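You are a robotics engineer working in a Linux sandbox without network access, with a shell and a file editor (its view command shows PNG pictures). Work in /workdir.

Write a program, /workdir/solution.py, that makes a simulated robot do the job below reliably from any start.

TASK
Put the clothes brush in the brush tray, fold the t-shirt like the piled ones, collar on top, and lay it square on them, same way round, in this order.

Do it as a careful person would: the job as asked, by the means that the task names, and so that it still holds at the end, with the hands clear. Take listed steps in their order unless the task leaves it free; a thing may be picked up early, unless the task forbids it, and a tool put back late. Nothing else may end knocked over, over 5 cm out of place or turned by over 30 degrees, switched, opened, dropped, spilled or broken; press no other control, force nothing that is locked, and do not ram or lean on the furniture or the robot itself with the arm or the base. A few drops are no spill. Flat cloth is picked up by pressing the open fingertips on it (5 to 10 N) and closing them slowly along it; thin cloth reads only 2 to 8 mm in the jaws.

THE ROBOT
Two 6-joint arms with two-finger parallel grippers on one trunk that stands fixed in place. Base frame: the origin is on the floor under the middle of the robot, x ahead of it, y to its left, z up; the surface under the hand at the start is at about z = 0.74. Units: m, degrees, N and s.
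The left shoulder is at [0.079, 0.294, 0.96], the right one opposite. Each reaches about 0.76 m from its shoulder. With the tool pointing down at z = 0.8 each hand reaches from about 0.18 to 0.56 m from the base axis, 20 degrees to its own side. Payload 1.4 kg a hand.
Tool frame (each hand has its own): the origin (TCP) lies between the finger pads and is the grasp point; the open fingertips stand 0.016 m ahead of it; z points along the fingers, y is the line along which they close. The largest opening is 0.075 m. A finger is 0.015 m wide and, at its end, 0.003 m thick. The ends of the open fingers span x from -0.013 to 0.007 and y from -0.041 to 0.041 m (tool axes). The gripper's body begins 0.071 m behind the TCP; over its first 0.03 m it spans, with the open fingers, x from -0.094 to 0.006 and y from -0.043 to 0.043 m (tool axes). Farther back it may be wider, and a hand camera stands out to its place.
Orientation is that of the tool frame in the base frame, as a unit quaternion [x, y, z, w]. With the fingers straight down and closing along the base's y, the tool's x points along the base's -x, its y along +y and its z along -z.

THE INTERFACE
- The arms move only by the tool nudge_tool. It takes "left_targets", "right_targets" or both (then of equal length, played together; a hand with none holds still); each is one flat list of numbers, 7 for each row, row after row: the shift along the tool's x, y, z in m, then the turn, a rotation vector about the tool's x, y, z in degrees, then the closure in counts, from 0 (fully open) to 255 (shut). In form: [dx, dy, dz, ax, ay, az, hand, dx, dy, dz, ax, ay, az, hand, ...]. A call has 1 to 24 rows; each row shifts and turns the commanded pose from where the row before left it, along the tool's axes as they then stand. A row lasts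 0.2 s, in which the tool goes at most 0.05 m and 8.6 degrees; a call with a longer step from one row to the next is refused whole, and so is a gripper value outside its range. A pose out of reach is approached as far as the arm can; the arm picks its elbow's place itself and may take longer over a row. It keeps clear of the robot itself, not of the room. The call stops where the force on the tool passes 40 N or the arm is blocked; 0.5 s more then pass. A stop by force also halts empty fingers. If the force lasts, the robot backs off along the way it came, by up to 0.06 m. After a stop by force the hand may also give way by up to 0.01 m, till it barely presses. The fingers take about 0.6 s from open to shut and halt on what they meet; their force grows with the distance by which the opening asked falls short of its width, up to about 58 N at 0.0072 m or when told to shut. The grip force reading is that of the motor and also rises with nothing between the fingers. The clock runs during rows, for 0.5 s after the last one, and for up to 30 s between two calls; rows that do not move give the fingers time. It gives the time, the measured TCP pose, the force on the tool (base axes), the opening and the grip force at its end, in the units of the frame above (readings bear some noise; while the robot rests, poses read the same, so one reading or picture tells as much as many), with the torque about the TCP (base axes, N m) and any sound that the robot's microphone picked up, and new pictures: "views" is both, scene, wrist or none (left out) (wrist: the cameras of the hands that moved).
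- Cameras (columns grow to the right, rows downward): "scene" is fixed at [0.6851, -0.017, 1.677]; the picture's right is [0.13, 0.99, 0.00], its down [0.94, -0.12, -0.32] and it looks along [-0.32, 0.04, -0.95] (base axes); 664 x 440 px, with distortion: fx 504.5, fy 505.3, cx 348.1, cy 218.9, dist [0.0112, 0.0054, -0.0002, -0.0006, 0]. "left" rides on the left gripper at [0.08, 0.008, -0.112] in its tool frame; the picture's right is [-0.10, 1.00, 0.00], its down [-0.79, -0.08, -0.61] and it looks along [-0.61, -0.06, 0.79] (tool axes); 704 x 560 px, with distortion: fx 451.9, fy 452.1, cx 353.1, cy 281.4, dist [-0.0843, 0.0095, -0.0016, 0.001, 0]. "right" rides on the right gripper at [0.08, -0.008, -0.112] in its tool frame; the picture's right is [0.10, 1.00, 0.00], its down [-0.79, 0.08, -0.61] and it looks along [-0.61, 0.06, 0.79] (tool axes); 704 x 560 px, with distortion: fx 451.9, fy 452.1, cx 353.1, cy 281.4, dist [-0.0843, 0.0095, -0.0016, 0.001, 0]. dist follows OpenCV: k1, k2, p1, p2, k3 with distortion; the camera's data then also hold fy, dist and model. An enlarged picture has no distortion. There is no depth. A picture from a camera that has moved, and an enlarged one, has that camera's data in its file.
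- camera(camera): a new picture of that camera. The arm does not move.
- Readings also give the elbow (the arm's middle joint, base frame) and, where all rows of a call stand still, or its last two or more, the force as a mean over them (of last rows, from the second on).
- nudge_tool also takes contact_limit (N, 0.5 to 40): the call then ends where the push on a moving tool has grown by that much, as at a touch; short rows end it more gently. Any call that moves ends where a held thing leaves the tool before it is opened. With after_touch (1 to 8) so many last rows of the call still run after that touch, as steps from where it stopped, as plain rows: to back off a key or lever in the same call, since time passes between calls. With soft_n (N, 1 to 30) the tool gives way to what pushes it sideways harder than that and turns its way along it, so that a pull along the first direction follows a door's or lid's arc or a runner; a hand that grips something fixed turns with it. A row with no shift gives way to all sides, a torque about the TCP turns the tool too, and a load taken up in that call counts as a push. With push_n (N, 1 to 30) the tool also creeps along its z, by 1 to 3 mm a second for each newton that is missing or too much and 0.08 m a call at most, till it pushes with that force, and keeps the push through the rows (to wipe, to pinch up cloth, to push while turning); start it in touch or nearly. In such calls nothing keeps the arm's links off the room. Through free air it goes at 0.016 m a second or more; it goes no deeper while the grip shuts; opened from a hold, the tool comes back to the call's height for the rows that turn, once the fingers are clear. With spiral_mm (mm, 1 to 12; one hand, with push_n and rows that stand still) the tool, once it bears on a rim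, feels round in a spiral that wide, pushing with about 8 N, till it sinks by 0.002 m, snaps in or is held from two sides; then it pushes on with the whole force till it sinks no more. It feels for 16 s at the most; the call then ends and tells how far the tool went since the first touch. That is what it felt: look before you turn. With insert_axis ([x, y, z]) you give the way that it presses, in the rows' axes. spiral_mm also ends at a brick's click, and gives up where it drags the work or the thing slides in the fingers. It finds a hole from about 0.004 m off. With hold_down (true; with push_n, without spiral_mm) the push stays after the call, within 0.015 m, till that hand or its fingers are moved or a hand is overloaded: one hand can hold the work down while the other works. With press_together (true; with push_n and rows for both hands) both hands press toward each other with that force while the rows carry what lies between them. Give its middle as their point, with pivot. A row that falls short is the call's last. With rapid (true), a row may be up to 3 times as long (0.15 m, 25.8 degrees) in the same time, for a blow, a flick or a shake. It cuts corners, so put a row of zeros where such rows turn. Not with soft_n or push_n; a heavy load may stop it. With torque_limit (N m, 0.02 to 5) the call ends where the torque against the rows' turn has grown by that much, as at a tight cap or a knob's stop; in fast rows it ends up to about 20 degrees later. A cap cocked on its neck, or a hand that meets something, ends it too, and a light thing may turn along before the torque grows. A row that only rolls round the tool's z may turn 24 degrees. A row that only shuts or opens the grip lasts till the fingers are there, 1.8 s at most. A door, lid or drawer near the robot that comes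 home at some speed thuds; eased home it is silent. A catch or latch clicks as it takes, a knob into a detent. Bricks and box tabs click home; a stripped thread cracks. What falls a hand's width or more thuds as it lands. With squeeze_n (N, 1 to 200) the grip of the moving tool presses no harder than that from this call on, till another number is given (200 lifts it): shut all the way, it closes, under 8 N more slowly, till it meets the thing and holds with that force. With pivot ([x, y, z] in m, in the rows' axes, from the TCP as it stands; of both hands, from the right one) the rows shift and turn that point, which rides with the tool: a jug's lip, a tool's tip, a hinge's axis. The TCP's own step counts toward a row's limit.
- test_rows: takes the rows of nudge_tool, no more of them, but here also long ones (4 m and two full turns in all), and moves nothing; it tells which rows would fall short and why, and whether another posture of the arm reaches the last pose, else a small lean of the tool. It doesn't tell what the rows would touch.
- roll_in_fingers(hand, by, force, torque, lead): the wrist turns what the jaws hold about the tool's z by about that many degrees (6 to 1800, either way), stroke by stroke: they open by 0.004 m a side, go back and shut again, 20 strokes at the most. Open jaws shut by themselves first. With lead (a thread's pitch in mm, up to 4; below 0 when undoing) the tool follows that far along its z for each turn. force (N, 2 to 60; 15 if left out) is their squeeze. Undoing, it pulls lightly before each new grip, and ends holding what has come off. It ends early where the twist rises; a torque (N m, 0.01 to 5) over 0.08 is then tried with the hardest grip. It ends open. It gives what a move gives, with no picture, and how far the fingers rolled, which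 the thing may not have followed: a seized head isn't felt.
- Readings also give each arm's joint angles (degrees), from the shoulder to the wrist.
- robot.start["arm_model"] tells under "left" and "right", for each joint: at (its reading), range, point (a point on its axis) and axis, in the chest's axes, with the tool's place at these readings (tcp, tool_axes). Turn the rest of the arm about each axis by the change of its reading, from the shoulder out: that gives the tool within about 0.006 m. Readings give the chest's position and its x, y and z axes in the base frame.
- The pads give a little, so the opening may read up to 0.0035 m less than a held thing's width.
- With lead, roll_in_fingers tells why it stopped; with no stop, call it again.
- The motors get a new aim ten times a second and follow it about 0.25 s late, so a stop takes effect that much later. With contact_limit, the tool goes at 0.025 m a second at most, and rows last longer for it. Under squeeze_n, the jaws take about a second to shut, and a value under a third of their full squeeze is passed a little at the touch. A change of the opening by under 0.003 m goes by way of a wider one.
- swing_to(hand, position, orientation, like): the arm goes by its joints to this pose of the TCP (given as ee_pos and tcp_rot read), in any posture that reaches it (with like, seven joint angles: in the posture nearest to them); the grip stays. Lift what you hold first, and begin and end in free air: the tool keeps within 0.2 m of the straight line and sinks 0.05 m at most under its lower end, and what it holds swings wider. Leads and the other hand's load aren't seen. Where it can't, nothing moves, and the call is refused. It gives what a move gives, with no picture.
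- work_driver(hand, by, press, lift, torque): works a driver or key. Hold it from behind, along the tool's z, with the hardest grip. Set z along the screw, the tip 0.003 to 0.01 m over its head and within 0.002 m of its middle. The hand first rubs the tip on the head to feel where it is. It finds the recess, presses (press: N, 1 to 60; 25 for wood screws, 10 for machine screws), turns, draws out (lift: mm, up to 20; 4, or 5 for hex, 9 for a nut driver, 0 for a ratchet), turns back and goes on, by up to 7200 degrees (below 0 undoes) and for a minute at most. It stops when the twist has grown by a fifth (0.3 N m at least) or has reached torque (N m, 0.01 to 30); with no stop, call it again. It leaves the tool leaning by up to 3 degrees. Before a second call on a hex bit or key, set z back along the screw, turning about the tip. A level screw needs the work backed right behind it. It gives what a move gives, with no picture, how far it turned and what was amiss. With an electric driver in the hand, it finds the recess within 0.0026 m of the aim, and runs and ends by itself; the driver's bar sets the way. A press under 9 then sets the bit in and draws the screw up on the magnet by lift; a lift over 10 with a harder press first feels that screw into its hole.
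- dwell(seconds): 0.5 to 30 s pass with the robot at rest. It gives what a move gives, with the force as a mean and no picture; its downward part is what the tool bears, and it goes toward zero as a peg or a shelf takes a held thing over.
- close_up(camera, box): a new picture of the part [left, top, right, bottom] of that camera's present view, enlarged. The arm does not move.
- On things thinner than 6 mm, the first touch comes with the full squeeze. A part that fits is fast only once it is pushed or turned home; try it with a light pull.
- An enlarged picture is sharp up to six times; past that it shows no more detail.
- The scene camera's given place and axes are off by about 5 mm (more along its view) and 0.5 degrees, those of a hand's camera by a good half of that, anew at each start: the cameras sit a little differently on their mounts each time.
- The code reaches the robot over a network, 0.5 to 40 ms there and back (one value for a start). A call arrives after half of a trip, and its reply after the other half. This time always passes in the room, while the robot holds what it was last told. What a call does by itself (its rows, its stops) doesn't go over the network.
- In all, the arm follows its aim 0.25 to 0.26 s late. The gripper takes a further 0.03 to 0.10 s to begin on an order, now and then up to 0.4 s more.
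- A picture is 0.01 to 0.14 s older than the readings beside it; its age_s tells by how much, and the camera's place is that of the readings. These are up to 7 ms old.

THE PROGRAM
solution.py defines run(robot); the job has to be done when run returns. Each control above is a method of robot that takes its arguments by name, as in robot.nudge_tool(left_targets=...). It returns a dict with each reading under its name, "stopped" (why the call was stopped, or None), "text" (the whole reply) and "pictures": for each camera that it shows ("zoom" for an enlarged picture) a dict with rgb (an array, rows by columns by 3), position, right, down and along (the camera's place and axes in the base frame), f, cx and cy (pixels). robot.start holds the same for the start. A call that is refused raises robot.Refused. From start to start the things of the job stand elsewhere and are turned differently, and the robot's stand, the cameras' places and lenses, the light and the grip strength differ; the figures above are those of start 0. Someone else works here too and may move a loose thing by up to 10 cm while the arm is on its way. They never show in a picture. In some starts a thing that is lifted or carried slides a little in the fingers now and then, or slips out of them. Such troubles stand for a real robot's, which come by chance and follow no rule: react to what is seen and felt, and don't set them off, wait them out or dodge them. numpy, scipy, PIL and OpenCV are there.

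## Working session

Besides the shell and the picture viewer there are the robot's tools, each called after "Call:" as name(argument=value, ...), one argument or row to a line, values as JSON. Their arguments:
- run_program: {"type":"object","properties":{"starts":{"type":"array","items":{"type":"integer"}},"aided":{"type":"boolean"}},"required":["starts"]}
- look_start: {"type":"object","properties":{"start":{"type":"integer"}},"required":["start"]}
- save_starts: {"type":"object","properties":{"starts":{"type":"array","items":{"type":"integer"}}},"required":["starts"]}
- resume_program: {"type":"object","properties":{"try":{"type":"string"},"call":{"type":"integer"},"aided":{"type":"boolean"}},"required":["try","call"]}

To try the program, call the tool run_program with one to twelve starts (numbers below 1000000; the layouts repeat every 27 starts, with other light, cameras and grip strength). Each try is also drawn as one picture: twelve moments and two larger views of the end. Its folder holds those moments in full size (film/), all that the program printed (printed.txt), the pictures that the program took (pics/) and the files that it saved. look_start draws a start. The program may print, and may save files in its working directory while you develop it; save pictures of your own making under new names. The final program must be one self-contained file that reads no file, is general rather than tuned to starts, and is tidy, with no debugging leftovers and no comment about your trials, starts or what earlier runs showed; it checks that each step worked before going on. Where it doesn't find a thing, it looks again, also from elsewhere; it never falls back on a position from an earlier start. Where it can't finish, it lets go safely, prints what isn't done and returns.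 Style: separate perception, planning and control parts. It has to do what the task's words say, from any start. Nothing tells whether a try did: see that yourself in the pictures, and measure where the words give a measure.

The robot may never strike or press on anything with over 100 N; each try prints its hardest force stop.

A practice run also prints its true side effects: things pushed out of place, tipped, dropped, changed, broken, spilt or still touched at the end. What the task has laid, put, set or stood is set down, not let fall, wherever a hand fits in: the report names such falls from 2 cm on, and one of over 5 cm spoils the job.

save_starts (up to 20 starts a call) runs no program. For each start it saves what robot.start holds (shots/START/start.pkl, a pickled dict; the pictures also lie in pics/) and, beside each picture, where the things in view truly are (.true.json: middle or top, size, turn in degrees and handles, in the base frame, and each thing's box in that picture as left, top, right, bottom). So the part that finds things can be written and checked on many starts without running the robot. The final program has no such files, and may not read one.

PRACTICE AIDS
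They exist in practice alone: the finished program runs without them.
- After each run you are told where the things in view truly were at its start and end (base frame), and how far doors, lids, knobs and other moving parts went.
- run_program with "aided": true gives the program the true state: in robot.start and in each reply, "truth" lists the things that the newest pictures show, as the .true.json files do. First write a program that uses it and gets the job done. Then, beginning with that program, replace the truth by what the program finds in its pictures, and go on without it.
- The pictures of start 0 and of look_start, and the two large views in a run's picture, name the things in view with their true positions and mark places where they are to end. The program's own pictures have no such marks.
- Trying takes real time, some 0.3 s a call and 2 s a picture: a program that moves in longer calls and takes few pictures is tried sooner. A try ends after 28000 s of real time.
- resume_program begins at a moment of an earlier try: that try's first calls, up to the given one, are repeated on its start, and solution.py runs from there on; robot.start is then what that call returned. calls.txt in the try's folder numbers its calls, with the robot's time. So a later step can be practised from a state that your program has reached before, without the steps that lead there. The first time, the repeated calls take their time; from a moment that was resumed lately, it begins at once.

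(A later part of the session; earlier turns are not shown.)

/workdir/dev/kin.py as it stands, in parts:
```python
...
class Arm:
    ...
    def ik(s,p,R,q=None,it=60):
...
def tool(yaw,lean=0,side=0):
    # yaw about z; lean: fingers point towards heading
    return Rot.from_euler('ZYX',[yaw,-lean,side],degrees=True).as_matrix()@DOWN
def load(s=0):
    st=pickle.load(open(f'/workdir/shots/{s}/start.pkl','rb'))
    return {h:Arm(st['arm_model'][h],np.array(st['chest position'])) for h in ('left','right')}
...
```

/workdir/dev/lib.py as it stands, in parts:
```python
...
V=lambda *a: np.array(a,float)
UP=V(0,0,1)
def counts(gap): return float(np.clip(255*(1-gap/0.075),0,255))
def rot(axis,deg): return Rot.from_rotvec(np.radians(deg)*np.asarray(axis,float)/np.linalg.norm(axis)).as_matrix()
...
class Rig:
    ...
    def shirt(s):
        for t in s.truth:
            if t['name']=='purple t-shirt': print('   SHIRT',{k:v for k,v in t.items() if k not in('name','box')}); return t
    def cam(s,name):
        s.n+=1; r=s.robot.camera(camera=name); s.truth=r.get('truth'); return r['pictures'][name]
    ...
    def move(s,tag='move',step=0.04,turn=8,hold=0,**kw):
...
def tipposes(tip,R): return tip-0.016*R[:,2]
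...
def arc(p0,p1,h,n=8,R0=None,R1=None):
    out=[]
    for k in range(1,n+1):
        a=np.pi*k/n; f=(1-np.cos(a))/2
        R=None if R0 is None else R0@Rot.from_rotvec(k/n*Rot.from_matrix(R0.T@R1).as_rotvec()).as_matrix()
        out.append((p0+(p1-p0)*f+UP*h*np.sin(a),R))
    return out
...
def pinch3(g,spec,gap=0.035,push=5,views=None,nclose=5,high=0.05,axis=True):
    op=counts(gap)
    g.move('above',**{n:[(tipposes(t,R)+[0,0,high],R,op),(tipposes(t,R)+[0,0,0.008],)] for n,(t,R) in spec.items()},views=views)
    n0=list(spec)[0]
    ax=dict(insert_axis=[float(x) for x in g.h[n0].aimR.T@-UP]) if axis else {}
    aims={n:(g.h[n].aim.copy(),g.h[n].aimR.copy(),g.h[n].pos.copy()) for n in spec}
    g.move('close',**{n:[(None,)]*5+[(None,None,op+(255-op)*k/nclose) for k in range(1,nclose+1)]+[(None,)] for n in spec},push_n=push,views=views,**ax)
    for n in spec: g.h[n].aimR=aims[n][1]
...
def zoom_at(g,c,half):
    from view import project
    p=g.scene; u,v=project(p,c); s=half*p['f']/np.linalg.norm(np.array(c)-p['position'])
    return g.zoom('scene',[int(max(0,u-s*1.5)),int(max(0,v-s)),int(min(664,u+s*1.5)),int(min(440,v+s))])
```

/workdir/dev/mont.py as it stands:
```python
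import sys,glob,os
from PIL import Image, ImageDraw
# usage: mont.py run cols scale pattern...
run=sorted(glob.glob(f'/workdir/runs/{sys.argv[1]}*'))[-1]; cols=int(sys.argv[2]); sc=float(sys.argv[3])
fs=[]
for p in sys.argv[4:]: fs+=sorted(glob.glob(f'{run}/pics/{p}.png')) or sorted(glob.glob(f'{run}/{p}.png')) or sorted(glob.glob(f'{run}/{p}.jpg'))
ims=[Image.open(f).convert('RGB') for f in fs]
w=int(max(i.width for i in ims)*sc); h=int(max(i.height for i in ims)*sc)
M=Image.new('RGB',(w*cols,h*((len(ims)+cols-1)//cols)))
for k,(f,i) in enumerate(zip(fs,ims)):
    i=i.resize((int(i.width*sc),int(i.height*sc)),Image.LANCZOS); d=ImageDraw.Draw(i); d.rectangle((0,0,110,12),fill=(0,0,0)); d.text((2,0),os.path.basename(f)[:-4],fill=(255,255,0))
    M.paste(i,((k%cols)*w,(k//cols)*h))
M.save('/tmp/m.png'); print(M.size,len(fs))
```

View /tmp/m.png

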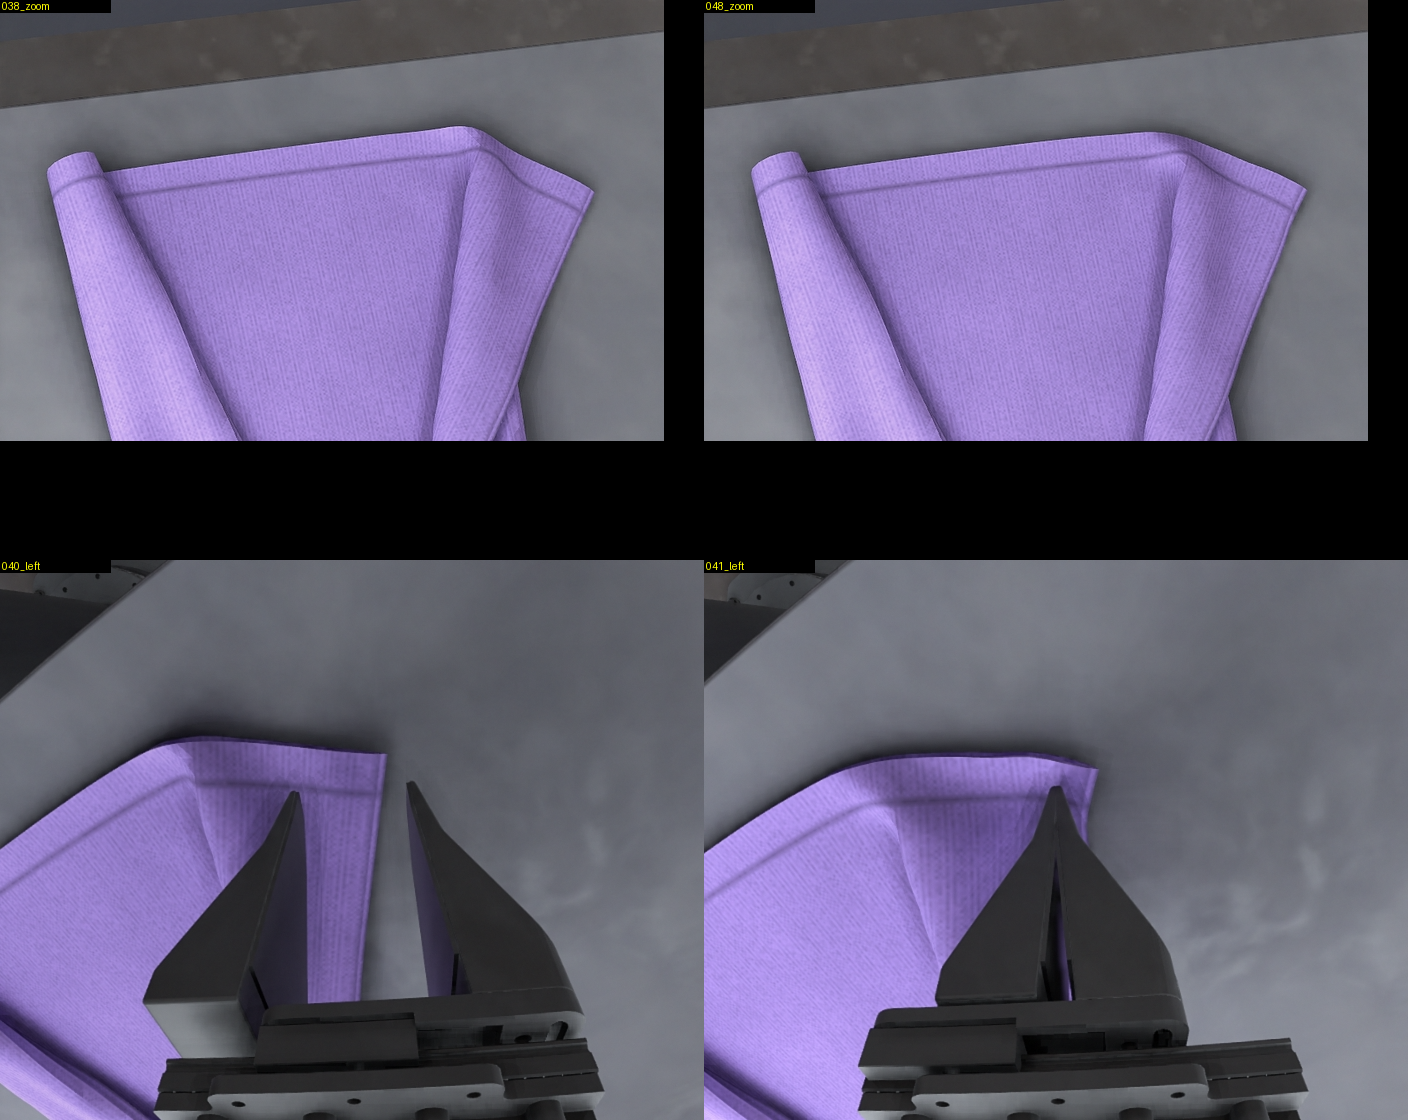

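```bash
cd /workdir; tail -3 runs/010*/calls.txt; cat > solution.py <<'EOF'
import sys; sys.path.insert(0,'/workdir/dev')
from lib import *
def run(robot):
    g=Rig(robot,(counts(0.025),0))
    L,Rr=g.h['left'],g.h['right']; g.scene=g.cam('scene'); g.shirt()
    R0=tool(0,0); c=V(0.475,0.24,0.75)
    g.move(left=[(tipposes(c,R0)+[0,0,0.06],R0,0),(tipposes(c,R0)+[0,0,0.01],)])
    g.move('push',left=[(None,)]*6,push_n=5); g.shirt()
    L.aimR=R0
    g.move('slide',left=[(L.aim+[-0.035,-0.17,0],)],step=0.02,push_n=5); g.shirt()
    g.move('up',left=[(L.aim+[0.0,0,0.08],),(V(0.35,0.48,0.95),tool(0,0))]); g.cam('scene'); g.shirt()
EOF
```

```text
24 49.9 s nudge_tool
25 52.8 s nudge_tool
26 52.8 s camera
```

Call:
resume_program(
  try="010_start0",
  call=25,
  aided=true,
)

```text
start 0: the program ran to its end; ended at 62 s after 6 calls; force stops 0; side effects: clothes brush was let fall 3 cm into its place; picture: runs/012_start0/film.png
truly, at the start (base frame, m): clothes brush middle [0.47, 0.14, 0.761], turned -25.0 degrees; brush tray top [0.613, -0.196, 0.744], turned -108.0 degrees; purple t-shirt middle [0.469, 0.24, 0.742], its own corners (two of the hem, then the upper outer ends) [[0.209, 0.058, 0.742], [0.209, 0.422, 0.743], [0.596, 0.515, 0.743], [0.596, -0.035, 0.743]], the middle of its top edge [0.693, 0.24, 0.742], 100% lying open; folded purple t-shirt middle [0.334, -0.216, 0.792], turned -90.0 degrees; folded purple t-shirt middle [0.334, -0.214, 0.771], turned -89.0 degrees; folded purple t-shirt middle [0.337, -0.222, 0.75], turned -91.0 degrees; brush tray middle [0.613, -0.196, 0.752], turned -108.0 degrees
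truly, at the end (base frame, m): clothes brush middle [0.611, -0.191, 0.761], turned -85.0 degrees; brush tray top [0.614, -0.196, 0.744], turned -108.0 degrees; purple t-shirt middle [0.457, 0.143, 0.748], its own corners (two of the hem, then the upper outer ends) [[0.198, 0.07, 0.746], [0.24, 0.285, 0.751], [0.585, 0.097, 0.749], [0.564, 0.19, 0.755]], the middle of its top edge [0.669, 0.147, 0.742], 54% lying open; folded purple t-shirt middle [0.334, -0.216, 0.792], turned -90.0 degrees; folded purple t-shirt middle [0.334, -0.214, 0.771], turned -89.0 degrees; folded purple t-shirt middle [0.337, -0.222, 0.75], turned -91.0 degrees; brush tray middle [0.614, -0.196, 0.752], turned -108.0 degrees
   SHIRT {'centre': [0.476, 0.234, 0.748], 'corners': [[0.243, 0.374, 0.759], [0.219, 0.117, 0.75], [0.694, 0.154, 0.744], [0.708, 0.299, 0.742]], 'top_z': 0.788, 'own_corners': [[0.22, 0.131, 0.747], [0.234, 0.35, 0.75], [0.608, 0.194, 0.749], [0.593, 0.287, 0.755]], 'lies_open': 0.54, 'neck': [0.693, 0.24, 0.742]}
[2] move t=55.4 real=4 stop=None
      left [0.466 0.245 0.782] err [-10.   4.   6.] ang 1.7 F [-1.6 -0.1  1.3] gap 0.0747 gf 0.1
[3] push t=57.1 real=14 stop=None
      left [0.468 0.244 0.769] err [-7.  4. -8.] ang 1.1 F [-0.3 -0.7  2.6] gap 0.0747 gf 0.0
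   SHIRT {'centre': [0.476, 0.234, 0.748], 'corners': [[0.243, 0.374, 0.759], [0.219, 0.117, 0.75], [0.694, 0.154, 0.744], [0.708, 0.299, 0.742]], 'top_z': 0.788, 'own_corners': [[0.22, 0.131, 0.747], [0.234, 0.35, 0.75], [0.608, 0.194, 0.749], [0.593, 0.287, 0.755]], 'lies_open': 0.54, 'neck': [0.693, 0.24, 0.742]}
[4] slide t=59.4 real=33 stop=None
      left [0.432 0.077 0.757] err [ -2.   3. -12.] ang 1.9 F [-4.4  4.2  7.8] gap 0.0746 gf 0.1
   SHIRT {'centre': [0.457, 0.142, 0.748], 'corners': [[0.251, 0.31, 0.757], [0.195, 0.054, 0.756], [0.673, 0.062, 0.745], [0.681, 0.206, 0.742]], 'top_z': 0.788, 'own_corners': [[0.198, 0.07, 0.746], [0.24, 0.285, 0.751], [0.585, 0.097, 0.749], [0.563, 0.19, 0.755]], 'lies_open': 0.54, 'neck': [0.669, 0.147, 0.742]}
[5] up t=62.5 real=44 stop=None
      left [0.344 0.475 0.943] err [-7. -6. -8.] ang 2.8 F [-4.4 -1.8 -1.2] gap 0.0747 gf 0.0
   SHIRT {'centre': [0.457, 0.143, 0.748], 'corners': [[0.251, 0.31, 0.756], [0.195, 0.053, 0.756], [0.673, 0.062, 0.745], [0.682, 0.206, 0.742]], 'top_z': 0.788, 'own_corners': [[0.198, 0.07, 0.746], [0.24, 0.285, 0.751], [0.585, 0.097, 0.749], [0.564, 0.19, 0.755]], 'lies_open': 0.54, 'neck': [0.669, 0.147, 0.742]}
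```

```bash
cd /workdir; python3 dev/view.py 012 2 0.0014 '*_scene'
```

```text
(500, 1572, 3) 2
```

View /tmp/m.png

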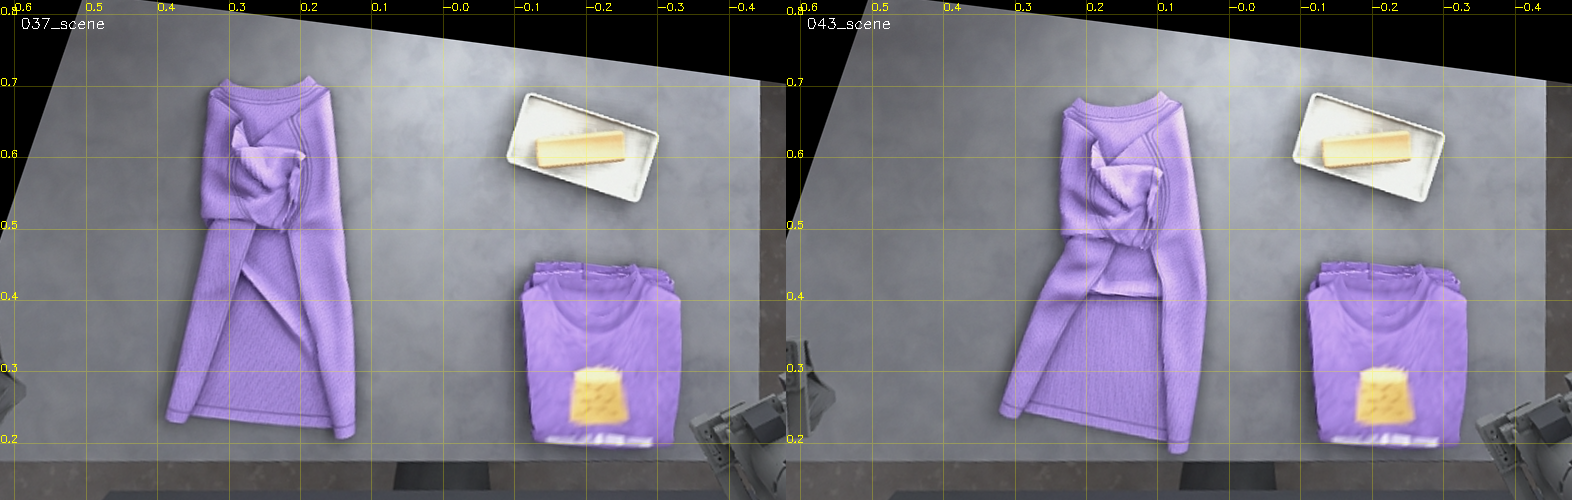

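```bash
cd /workdir; cat > solution.py <<'EOF'
import sys; sys.path.insert(0,'/workdir/dev')
from lib import *
def run(robot):
    g=Rig(robot,(counts(0.025),0))
    L,Rr=g.h['left'],g.h['right']; g.scene=g.cam('scene'); g.shirt()
    for tip,a0,end,a1,h in ((V(0.282,0.364,0.742),-25,V(0.245,0.285,0.742),10,0.05),(V(0.255,0.128,0.742),0,V(0.25,0.185,0.742),0,0.03)):
        R0=tool(a0,-15); R1=tool(a1,-15)
        g.move(left=[(tip+[0.05,0,0.12],R0)])
        pinch3(g,dict(left=(tip,R0)),views='wrist',gap=0.03,push=6); g.shirt()
        p0=L.aim.copy(); p1=tipposes(end,R1)+[0,0,0.012]
        g.move('arc',left=arc(p0,p1,h,6,R0,R1),step=0.03,views='wrist'); g.shirt()
        g.move('open',left=[(None,None,counts(0.025))],hold=1)
        g.move('up',left=[(L.aim+[0.02,0,0.08],),(V(0.35,0.48,0.95),tool(0,0))]); g.cam('scene'); g.shirt()
        zoom_at(g,V(0.27,0.26,0.75),0.12)
EOF
```

```text
(no output)
```

Call:
resume_program(
  try="009_start0",
  call=25,
  aided=true,
)

```text
start 0: the program ran to its end; ended at 76 s after 17 calls; force stops 0; side effects: clothes brush was let fall 3 cm into its place; picture: runs/013_start0/film.png
truly, at the start (base frame, m): clothes brush middle [0.47, 0.14, 0.761], turned -25.0 degrees; brush tray top [0.613, -0.196, 0.744], turned -108.0 degrees; purple t-shirt middle [0.469, 0.24, 0.742], its own corners (two of the hem, then the upper outer ends) [[0.209, 0.058, 0.742], [0.209, 0.422, 0.743], [0.596, 0.515, 0.743], [0.596, -0.035, 0.743]], the middle of its top edge [0.693, 0.24, 0.742], 100% lying open; folded purple t-shirt middle [0.334, -0.216, 0.792], turned -90.0 degrees; folded purple t-shirt middle [0.334, -0.214, 0.771], turned -89.0 degrees; folded purple t-shirt middle [0.337, -0.222,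 0.75], turned -91.0 degrees; brush tray middle [0.613, -0.196, 0.752], turned -108.0 degrees
truly, at the end (base frame, m): clothes brush middle [0.611, -0.191, 0.761], turned -85.0 degrees; brush tray top [0.614, -0.196, 0.744], turned -108.0 degrees; purple t-shirt middle [0.471, 0.233, 0.748], its own corners (two of the hem, then the upper outer ends) [[0.232, 0.197, 0.746], [0.227, 0.298, 0.755], [0.605, 0.186, 0.763], [0.59, 0.284, 0.761]], the middle of its top edge [0.693, 0.237, 0.742], 52% lying open; folded purple t-shirt middle [0.334, -0.216, 0.792], turned -90.0 degrees; folded purple t-shirt middle [0.334, -0.214, 0.771], turned -89.0 degrees; folded purple t-shirt middle [0.337, -0.222, 0.75], turned -91.0 degrees; brush tray middle [0.614, -0.196, 0.752], turned -108.0 degrees
4]], 'top_z': 0.774, 'own_corners': [[0.221, 0.12, 0.747], [0.227, 0.296, 0.759], [0.606, 0.186, 0.763], [0.591, 0.285, 0.761]], 'lies_open': 0.55, 'neck': [0.693, 0.237, 0.742]}
[6] open t=61.0 real=53 stop=None
      left [0.252 0.285 0.766] err [ 2. -2. -4.] ang 1.9 F [ 0.4 -0.2  1.8] gap 0.0251 gf 0.1
[7] up t=63.3 real=61 stop=None
      left [0.361 0.477 0.942] err [11. -4. -9.] ang 1.5 F [-3.3 -1.3 -0.5] gap 0.0251 gf 0.1
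   SHIRT {'centre': [0.472, 0.231, 0.747], 'corners': [[0.685, 0.332, 0.747], [0.235, 0.345, 0.745], [0.22, 0.107, 0.751], [0.693, 0.151, 0.744]], 'top_z': 0.774, 'own_corners': [[0.221, 0.12, 0.747], [0.228, 0.298, 0.755], [0.606, 0.186, 0.763], [0.591, 0.285, 0.761]], 'lies_open': 0.55, 'neck': [0.693, 0.237, 0.742]}
[10] move t=65.9 real=66 stop=None
      left [0.31  0.126 0.857] err [ 4. -3. -6.] ang 2.3 F [-4.   1.2  0.3] gap 0.0251 gf 0.1
[11] above t=67.2 real=71 stop=None
      left [0.26  0.13  0.763] err [ 0.  2. -3.] ang 2.0 F [-0.5 -0.8  1.6] gap 0.0298 gf 0.1
[12] close t=70.1 real=112 stop=None
      left [0.255 0.126 0.757] err [-5. -3. -9.] ang 2.8 F [ 4.6 -0.6  7.5] gap 0.0033 gf 57.9
   SHIRT {'centre': [0.471, 0.231, 0.747], 'corners': [[0.685, 0.331, 0.748], [0.234, 0.345, 0.745], [0.222, 0.109, 0.746], [0.693, 0.151, 0.745]], 'top_z': 0.774, 'own_corners': [[0.226, 0.134, 0.747], [0.227, 0.298, 0.755], [0.605, 0.186, 0.763], [0.589, 0.284, 0.761]], 'lies_open': 0.55, 'neck': [0.693, 0.237, 0.742]}
[13] arc t=71.8 real=145 stop=None
      left [0.26  0.186 0.765] err [ 5.  1. -5.] ang 1.4 F [ 0.6 -0.3  0.3] gap 0.0033 gf 58.2
   SHIRT {'centre': [0.471, 0.234, 0.748], 'corners': [[0.685, 0.331, 0.747], [0.234, 0.345, 0.745], [0.223, 0.147, 0.745], [0.693, 0.151, 0.745]], 'top_z': 0.774, 'own_corners': [[0.231, 0.195, 0.751], [0.227, 0.298, 0.755], [0.605, 0.186, 0.763], [0.59, 0.284, 0.761]], 'lies_open': 0.51, 'neck': [0.693, 0.237, 0.742]}
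[14] open t=72.9 real=162 stop=None
      left [0.262 0.186 0.764] err [ 7.  0. -6.] ang 0.9 F [-2.3  0.3  2.1] gap 0.0252 gf 0.0
[15] up t=75.8 real=176 stop=None
      left [0.367 0.481 0.943] err [16.  0. -8.] ang 1.4 F [-3.5 -2.1 -0.9] gap 0.0252 gf 0.0
   SHIRT {'centre': [0.471, 0.233, 0.748], 'corners': [[0.685, 0.331, 0.748], [0.234, 0.345, 0.745], [0.223, 0.136, 0.746], [0.693, 0.151, 0.745]], 'top_z': 0.774, 'own_corners': [[0.232, 0.197, 0.746], [0.227, 0.298, 0.755], [0.605, 0.186, 0.763], [0.59, 0.284, 0.761]], 'lies_open': 0.52, 'neck': [0.693, 0.237, 0.742]}
```

```bash
cd /workdir; python3 dev/mont.py 013 3 0.8 '*_left' '*_zoom' 'film/11*' 
```

```text
(1689, 1344) 9
```

View /tmp/m.png

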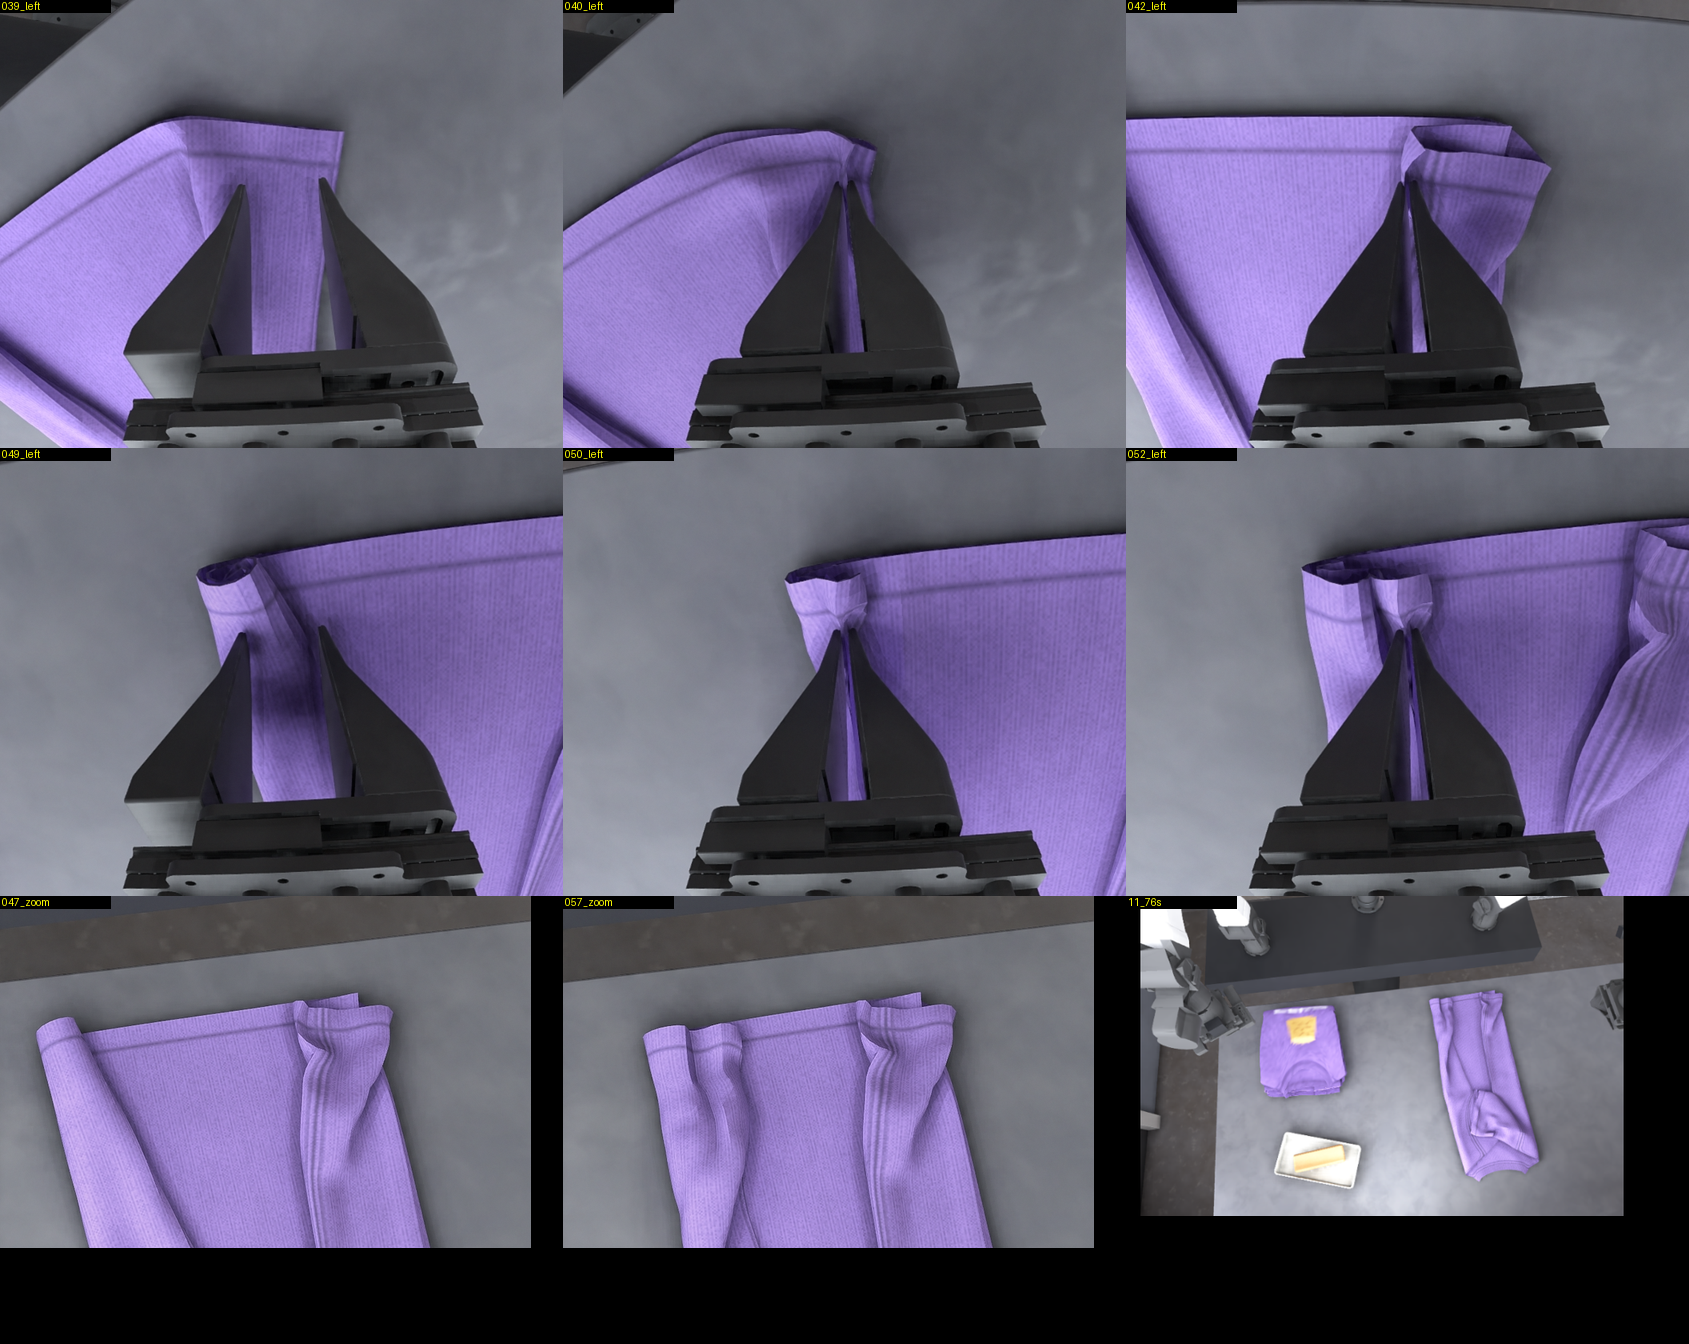

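```bash
cd /workdir; tail -3 runs/013*/calls.txt; cat >> dev/lib.py <<'EOF'
def reach(g,n,p,R,margin=0.012):
    a=g.arm[n]; rad=p-a.pt[0]; rad[2]=0; rad/=np.linalg.norm(rad); ax=np.cross(rad,UP)
    q=None
    for lam in range(0,80,2):
        R2=rot(ax,lam)@R
        q,e=a.ik(p+margin*rad,R2,it=30)
        if e<1e-3: return R2
    print('UNREACHABLE',n,p); return R
EOF
cd dev; cat > t.py <<'EOF'
from lib import *
class G: arm=load(0)
g=G()
for p in ([0.24,0.15,0.76],[0.2,0.12,0.98],[0.22,0.12,1.03],[0.4,0.12,0.95],[0.55,0.14,0.79],[0.6,0.15,0.79],[0.6,0.1,0.79]):
    R=reach(g,'right',V(*p),tool(0,-15 if p[2]<0.77 else 0)); print(p,R[:,2],np.degrees(np.arccos(-R[2,2])),'cam',V(*p)+R@[0.08,0,-0.112])
EOF
python3 t.py
```

```text
40 75.8 s nudge_tool
41 75.8 s camera
42 75.8 s close_up
[0.24, 0.15, 0.76] [-0.246  0.031 -0.969] 14.374890689709352 cam [0.19  0.146 0.888]
[0.2, 0.12, 0.98] [ 0.033  0.099 -0.995] 6.000000000000086 cam [0.116 0.109 1.089]
[0.22, 0.12, 1.03] [ 0.086  0.226 -0.97 ] 14.000000000000027 cam [0.131 0.095 1.132]
[0.4, 0.12, 0.95] [ 0.256  0.316 -0.914] 23.99999999999999 cam [0.294 0.088 1.032]
[0.55, 0.14, 0.79] [ 0.498  0.447 -0.743] 42.0 cam [0.426 0.1   0.833]
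[0.6, 0.15, 0.79] [ 0.637  0.531 -0.559] 56.0 cam [0.469 0.108 0.802]
[0.6, 0.1, 0.79] [ 0.578  0.428 -0.695] 45.99999999999999 cam [0.471 0.064 0.822]
```

```bash
cd /workdir; ls; ls runs; cat dev/lib.py; cat dev/kin.py; cat solution.py
```

```text
dev
pics
runs
shots
solution.py
start0
003_start14
004_start0
005_start0
006_start0
007_start0
008_start0
009_start0
010_start0
011_start0
012_start0
013_start0
import numpy as np, time, pickle
from scipy.spatial.transform import Rotation as Rot
from kin import Arm, tool, DOWN, load
np.set_printoptions(precision=3,suppress=True,linewidth=160)
V=lambda *a: np.array(a,float)
UP=V(0,0,1)
def counts(gap): return float(np.clip(255*(1-gap/0.075),0,255))
def rot(axis,deg): return Rot.from_rotvec(np.radians(deg)*np.asarray(axis,float)/np.linalg.norm(axis)).as_matrix()
class H: pass
class Rig:
    def __init__(s,robot,grips=(0,0)):
        s.robot=robot; s.h={n:H() for n in ('left','right')}; s.arm=load(0); s.t0=time.time(); s.n=0
        s.read(robot.start)
        for (n,h),g in zip(s.h.items(),grips): h.aim=h.pos.copy(); h.aimR=h.R.copy(); h.grip=g
    def read(s,r):
        s.last=r
        if 'truth' in r: s.truth=r['truth']
        if 'left_ee_pos' not in r: return r
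        for n,h in s.h.items():
            h.pos=V(*r[n+'_ee_pos']); h.R=Rot.from_quat(r[n+'_tcp_rot']).as_matrix(); h.gap=r[n+'_finger_gap']; h.F=V(*r[n+'_contact_force']); h.q=np.radians(np.delete(r[n+'_joint angles'],2))
        return r
    def log(s,tag,names=('left','right')):
        print(f"[{s.n}] {tag} t={s.last.get('clock')} real={time.time()-s.t0:.0f} stop={s.last['stopped']}")
        for n in names:
            h=s.h[n]; print('     ',n,h.pos,'err',(h.pos-h.aim)*1000//1,'ang %.1f'%np.degrees(Rot.from_matrix(h.R@h.aimR.T).magnitude()),'F',h.F,'gap',h.gap,'gf',s.last.get(n+'_grasp_force'),flush=True)
    def shirt(s):
        for t in s.truth:
            if t['name']=='purple t-shirt': print('   SHIRT',{k:v for k,v in t.items() if k not in('name','box')}); return t
    def cam(s,name):
        s.n+=1; r=s.robot.camera(camera=name); s.truth=r.get('truth'); return r['pictures'][name]
    def zoom(s,name,box):
        s.n+=1; r=s.robot.close_up(camera=name,box=box); return r['pictures']['zoom']
    def move(s,tag='move',step=0.04,turn=8,hold=0,**kw):
        paths={n:kw.pop(n) for n in ('left','right') if n in kw}
        N=max(len(p) for p in paths.values())
        cur={n:(s.h[n].aim,s.h[n].aimR,s.h[n].grip) for n in paths}
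        poses={n:[] for n in paths}
        for i in range(N):
            nxt={}
            for n,p in paths.items():
                w=tuple(p[min(i,len(p)-1)])+(None,None)
                nxt[n]=tuple(c if x is None else x for c,x in zip(cur[n],w))
            k=1
            for n in paths:
                k=max(k,int(np.ceil(np.linalg.norm(nxt[n][0]-cur[n][0])/step-1e-6)),int(np.ceil(np.degrees(Rot.from_matrix(cur[n][1].T@nxt[n][1]).magnitude())/turn-1e-6)))
            for n in paths:
                rv=Rot.from_matrix(cur[n][1].T@nxt[n][1]).as_rotvec()
                for j in range(1,k+1):
                    f=j/k
                    poses[n].append((cur[n][0]+f*(nxt[n][0]-cur[n][0]),cur[n][1]@Rot.from_rotvec(f*rv).as_matrix(),cur[n][2]+f*(nxt[n][2]-cur[n][2])))
            cur=nxt
        for n in paths: poses[n]+= [poses[n][-1]]*hold
        M=len(next(iter(poses.values())))
        views=kw.pop('views',None)
        for a in range(0,M,24):
            args=dict(kw)
            if views and a+24>=M: args['views']=views
            for n in paths:
                h=s.h[n]; rows=[]
                for p,R,g in poses[n][a:a+24]:
                    rows+=list(h.aimR.T@(p-h.aim))+list(np.degrees(Rot.from_matrix(h.aimR.T@R).as_rotvec()))+[round(g)]
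                    h.aim,h.aimR,h.grip=p,R,g
                args[n+'_targets']=[float(x) for x in rows]
            s.n+=1; r=s.read(s.robot.nudge_tool(**args))
            s.log(tag,paths)
            extra=[l for l in r['text'].split('\n') if not l.startswith(('left_','right_','chest','clock','left joints','right joints'))]
            if extra: print('      TEXT',extra)
            if r['stopped'] or 'push_n' in kw:
                for n in paths: s.sync(n)
            if r['stopped']: break
        return r
    def sync(s,n):
        h=s.h[n]; h.aim=h.pos.copy(); h.aimR=h.R.copy()
def tipposes(tip,R): return tip-0.016*R[:,2]
def pinch(g,spec,gap=0.04,push=6,views=None,nclose=6,drift=None):
    op=counts(gap)
    g.move('above',**{n:[(tipposes(t,R)+[0,0,0.06],R,op),(tipposes(t,R)+[0,0,0.006],)] for n,(t,R) in spec.items()},views=views)
    g.move('push',**{n:[(None,)]*6 for n in spec},push_n=push,views=views)
    g.move('close',**{n:[(None if drift is None else g.h[n].aim+drift[n]*k/nclose,None,op+(255-op)*k/nclose) for k in range(1,nclose+1)]+[(None,)] for n in spec},push_n=push,views=views)
def arc(p0,p1,h,n=8,R0=None,R1=None):
    out=[]
    for k in range(1,n+1):
        a=np.pi*k/n; f=(1-np.cos(a))/2
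        R=None if R0 is None else R0@Rot.from_rotvec(k/n*Rot.from_matrix(R0.T@R1).as_rotvec()).as_matrix()
        out.append((p0+(p1-p0)*f+UP*h*np.sin(a),R))
    return out
def shirtframe(t):
    oc=np.array(t['own_corners']); o=(oc[0]+oc[1])/2; u=np.array(t['neck'])-o; u[2]=0; u/=np.linalg.norm(u); v=np.cross(UP,u)
    o[2]=0.742
    return o,u,v
def pinch2(g,spec,gap=0.04,depth=0.008,views=None,nclose=5,drift=None,high=0.05):
    op=counts(gap)
    g.move('above',**{n:[(tipposes(t,R)+[0,0,high],R,op),(tipposes(t,R)+[0,0,0.012],)] for n,(t,R) in spec.items()},views=views)
    g.move('down',**{n:[(g.h[n].aim+(tipposes(t,R)-g.h[n].pos)*[1,1,0]-[0,0,0.012+depth],)] for n,(t,R) in spec.items()},step=0.01)
    g.move('close',**{n:[(None if drift is None else g.h[n].aim+drift[n]*k/nclose,None,op+(255-op)*k/nclose) for k in range(1,nclose+1)]+[(None,)] for n in spec},views=views)
def pinch3(g,spec,gap=0.035,push=5,views=None,nclose=5,high=0.05,axis=True):
    op=counts(gap)
    g.move('above',**{n:[(tipposes(t,R)+[0,0,high],R,op),(tipposes(t,R)+[0,0,0.008],)] for n,(t,R) in spec.items()},views=views)
    n0=list(spec)[0]
    ax=dict(insert_axis=[float(x) for x in g.h[n0].aimR.T@-UP]) if axis else {}
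    aims={n:(g.h[n].aim.copy(),g.h[n].aimR.copy(),g.h[n].pos.copy()) for n in spec}
    g.move('close',**{n:[(None,)]*5+[(None,None,op+(255-op)*k/nclose) for k in range(1,nclose+1)]+[(None,)] for n in spec},push_n=push,views=views,**ax)
    for n in spec: g.h[n].aimR=aims[n][1]
def heading(d): return np.degrees(np.arctan2(d[1],d[0]))
def zoom_at(g,c,half):
    from view import project
    p=g.scene; u,v=project(p,c); s=half*p['f']/np.linalg.norm(np.array(c)-p['position'])
    return g.zoom('scene',[int(max(0,u-s*1.5)),int(max(0,v-s)),int(min(664,u+s*1.5)),int(min(440,v+s))])
def reach(g,n,p,R,margin=0.012):
    a=g.arm[n]; rad=p-a.pt[0]; rad[2]=0; rad/=np.linalg.norm(rad); ax=np.cross(rad,UP)
    q=None
    for lam in range(0,80,2):
        R2=rot(ax,lam)@R
        q,e=a.ik(p+margin*rad,R2,it=30)
        if e<1e-3: return R2
    print('UNREACHABLE',n,p); return R
import numpy as np, pickle
from scipy.spatial.transform import Rotation as Rot
class Arm:
    def __init__(s, m, chest):
        keep=[i for i,a in enumerate(m['axis']) if np.linalg.norm(a)>0.5]
        s.keep=keep
        s.at=np.radians(np.array(m['at'])[keep]); s.rng=np.radians(np.array(m['range'])[keep])
        s.pt=np.array(m['point'])[keep]+chest; ax=np.array(m['axis'])[keep]; s.ax=ax/np.linalg.norm(ax,axis=1)[:,None]
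        s.tcp=np.array(m['tcp'])+chest; s.R=Rot.from_matrix(np.array(m['tool_axes']).T).as_matrix()
    def fk(s,q):
        R=np.eye(3); t=np.zeros(3); P=[];A=[]
        for i in range(6):
            p=R@s.pt[i]+t; a=R@s.ax[i]; P.append(p);A.append(a)
            d=q[i]-s.at[i]; K=np.array([[0,-a[2],a[1]],[a[2],0,-a[0]],[-a[1],a[0],0]])
            Q=np.eye(3)+np.sin(d)*K+(1-np.cos(d))*K@K
            R=Q@R; t=Q@(t-p)+p
        return R@s.tcp+t, R@s.R, np.array(P), np.array(A)
    def ik(s,p,R,q=None,it=60):
        q=s.at.copy() if q is None else q.copy()
        for _ in range(it):
            pp,RR,P,A=s.fk(q)
            e=np.r_[p-pp,0.3*Rot.from_matrix(R@RR.T).as_rotvec()]
            if np.linalg.norm(e)<2e-4: break
            J=np.r_[np.cross(A,pp-P).T,0.3*A.T]
            dq=J.T@np.linalg.solve(J@J.T+1e-4*np.eye(6),e)
            dq*=min(1,0.4/np.abs(dq).max())
            q=np.clip(q+dq,s.rng[:,0],s.rng[:,1])
        return q,np.linalg.norm(e)
DOWN=np.diag([-1.,1,-1])
def tool(yaw,lean=0,side=0):
    # yaw about z; lean: fingers point towards heading
    return Rot.from_euler('ZYX',[yaw,-lean,side],degrees=True).as_matrix()@DOWN
def load(s=0):
    st=pickle.load(open(f'/workdir/shots/{s}/start.pkl','rb'))
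    return {h:Arm(st['arm_model'][h],np.array(st['chest position'])) for h in ('left','right')}
if __name__=='__main__':
    A=load()
    a=A['left']
    for z in (0.755,0.85,1.0,1.1):
      print('z',z,' min radial lean for left arm')
      ys=np.arange(-0.4,0.61,0.1)
      print('     ',' '.join('%5.1f'%y for y in ys))
      for x in np.arange(0.2,0.81,0.05):
        row=[]
        for y in ys:
            yaw=np.degrees(np.arctan2(y-0.3,x-0.06)); r='    -'
            for lean in range(0,91,5):
                q,e=a.ik(np.array([x,y,z]),tool(yaw,lean),it=30)
                if e<1e-3: r='%5d'%lean;break
            row.append(r)
        print('%.2f '%x,' '.join(row))
import sys; sys.path.insert(0,'/workdir/dev')
from lib import *
def run(robot):
    g=Rig(robot,(counts(0.025),0))
    L,Rr=g.h['left'],g.h['right']; g.scene=g.cam('scene'); g.shirt()
    for tip,a0,end,a1,h in ((V(0.282,0.364,0.742),-25,V(0.245,0.285,0.742),10,0.05),(V(0.255,0.128,0.742),0,V(0.25,0.185,0.742),0,0.03)):
        R0=tool(a0,-15); R1=tool(a1,-15)
        g.move(left=[(tip+[0.05,0,0.12],R0)])
        pinch3(g,dict(left=(tip,R0)),views='wrist',gap=0.03,push=6); g.shirt()
        p0=L.aim.copy(); p1=tipposes(end,R1)+[0,0,0.012]
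        g.move('arc',left=arc(p0,p1,h,6,R0,R1),step=0.03,views='wrist'); g.shirt()
        g.move('open',left=[(None,None,counts(0.025))],hold=1)
        g.move('up',left=[(L.aim+[0.02,0,0.08],),(V(0.35,0.48,0.95),tool(0,0))]); g.cam('scene'); g.shirt()
        zoom_at(g,V(0.27,0.26,0.75),0.12)
```

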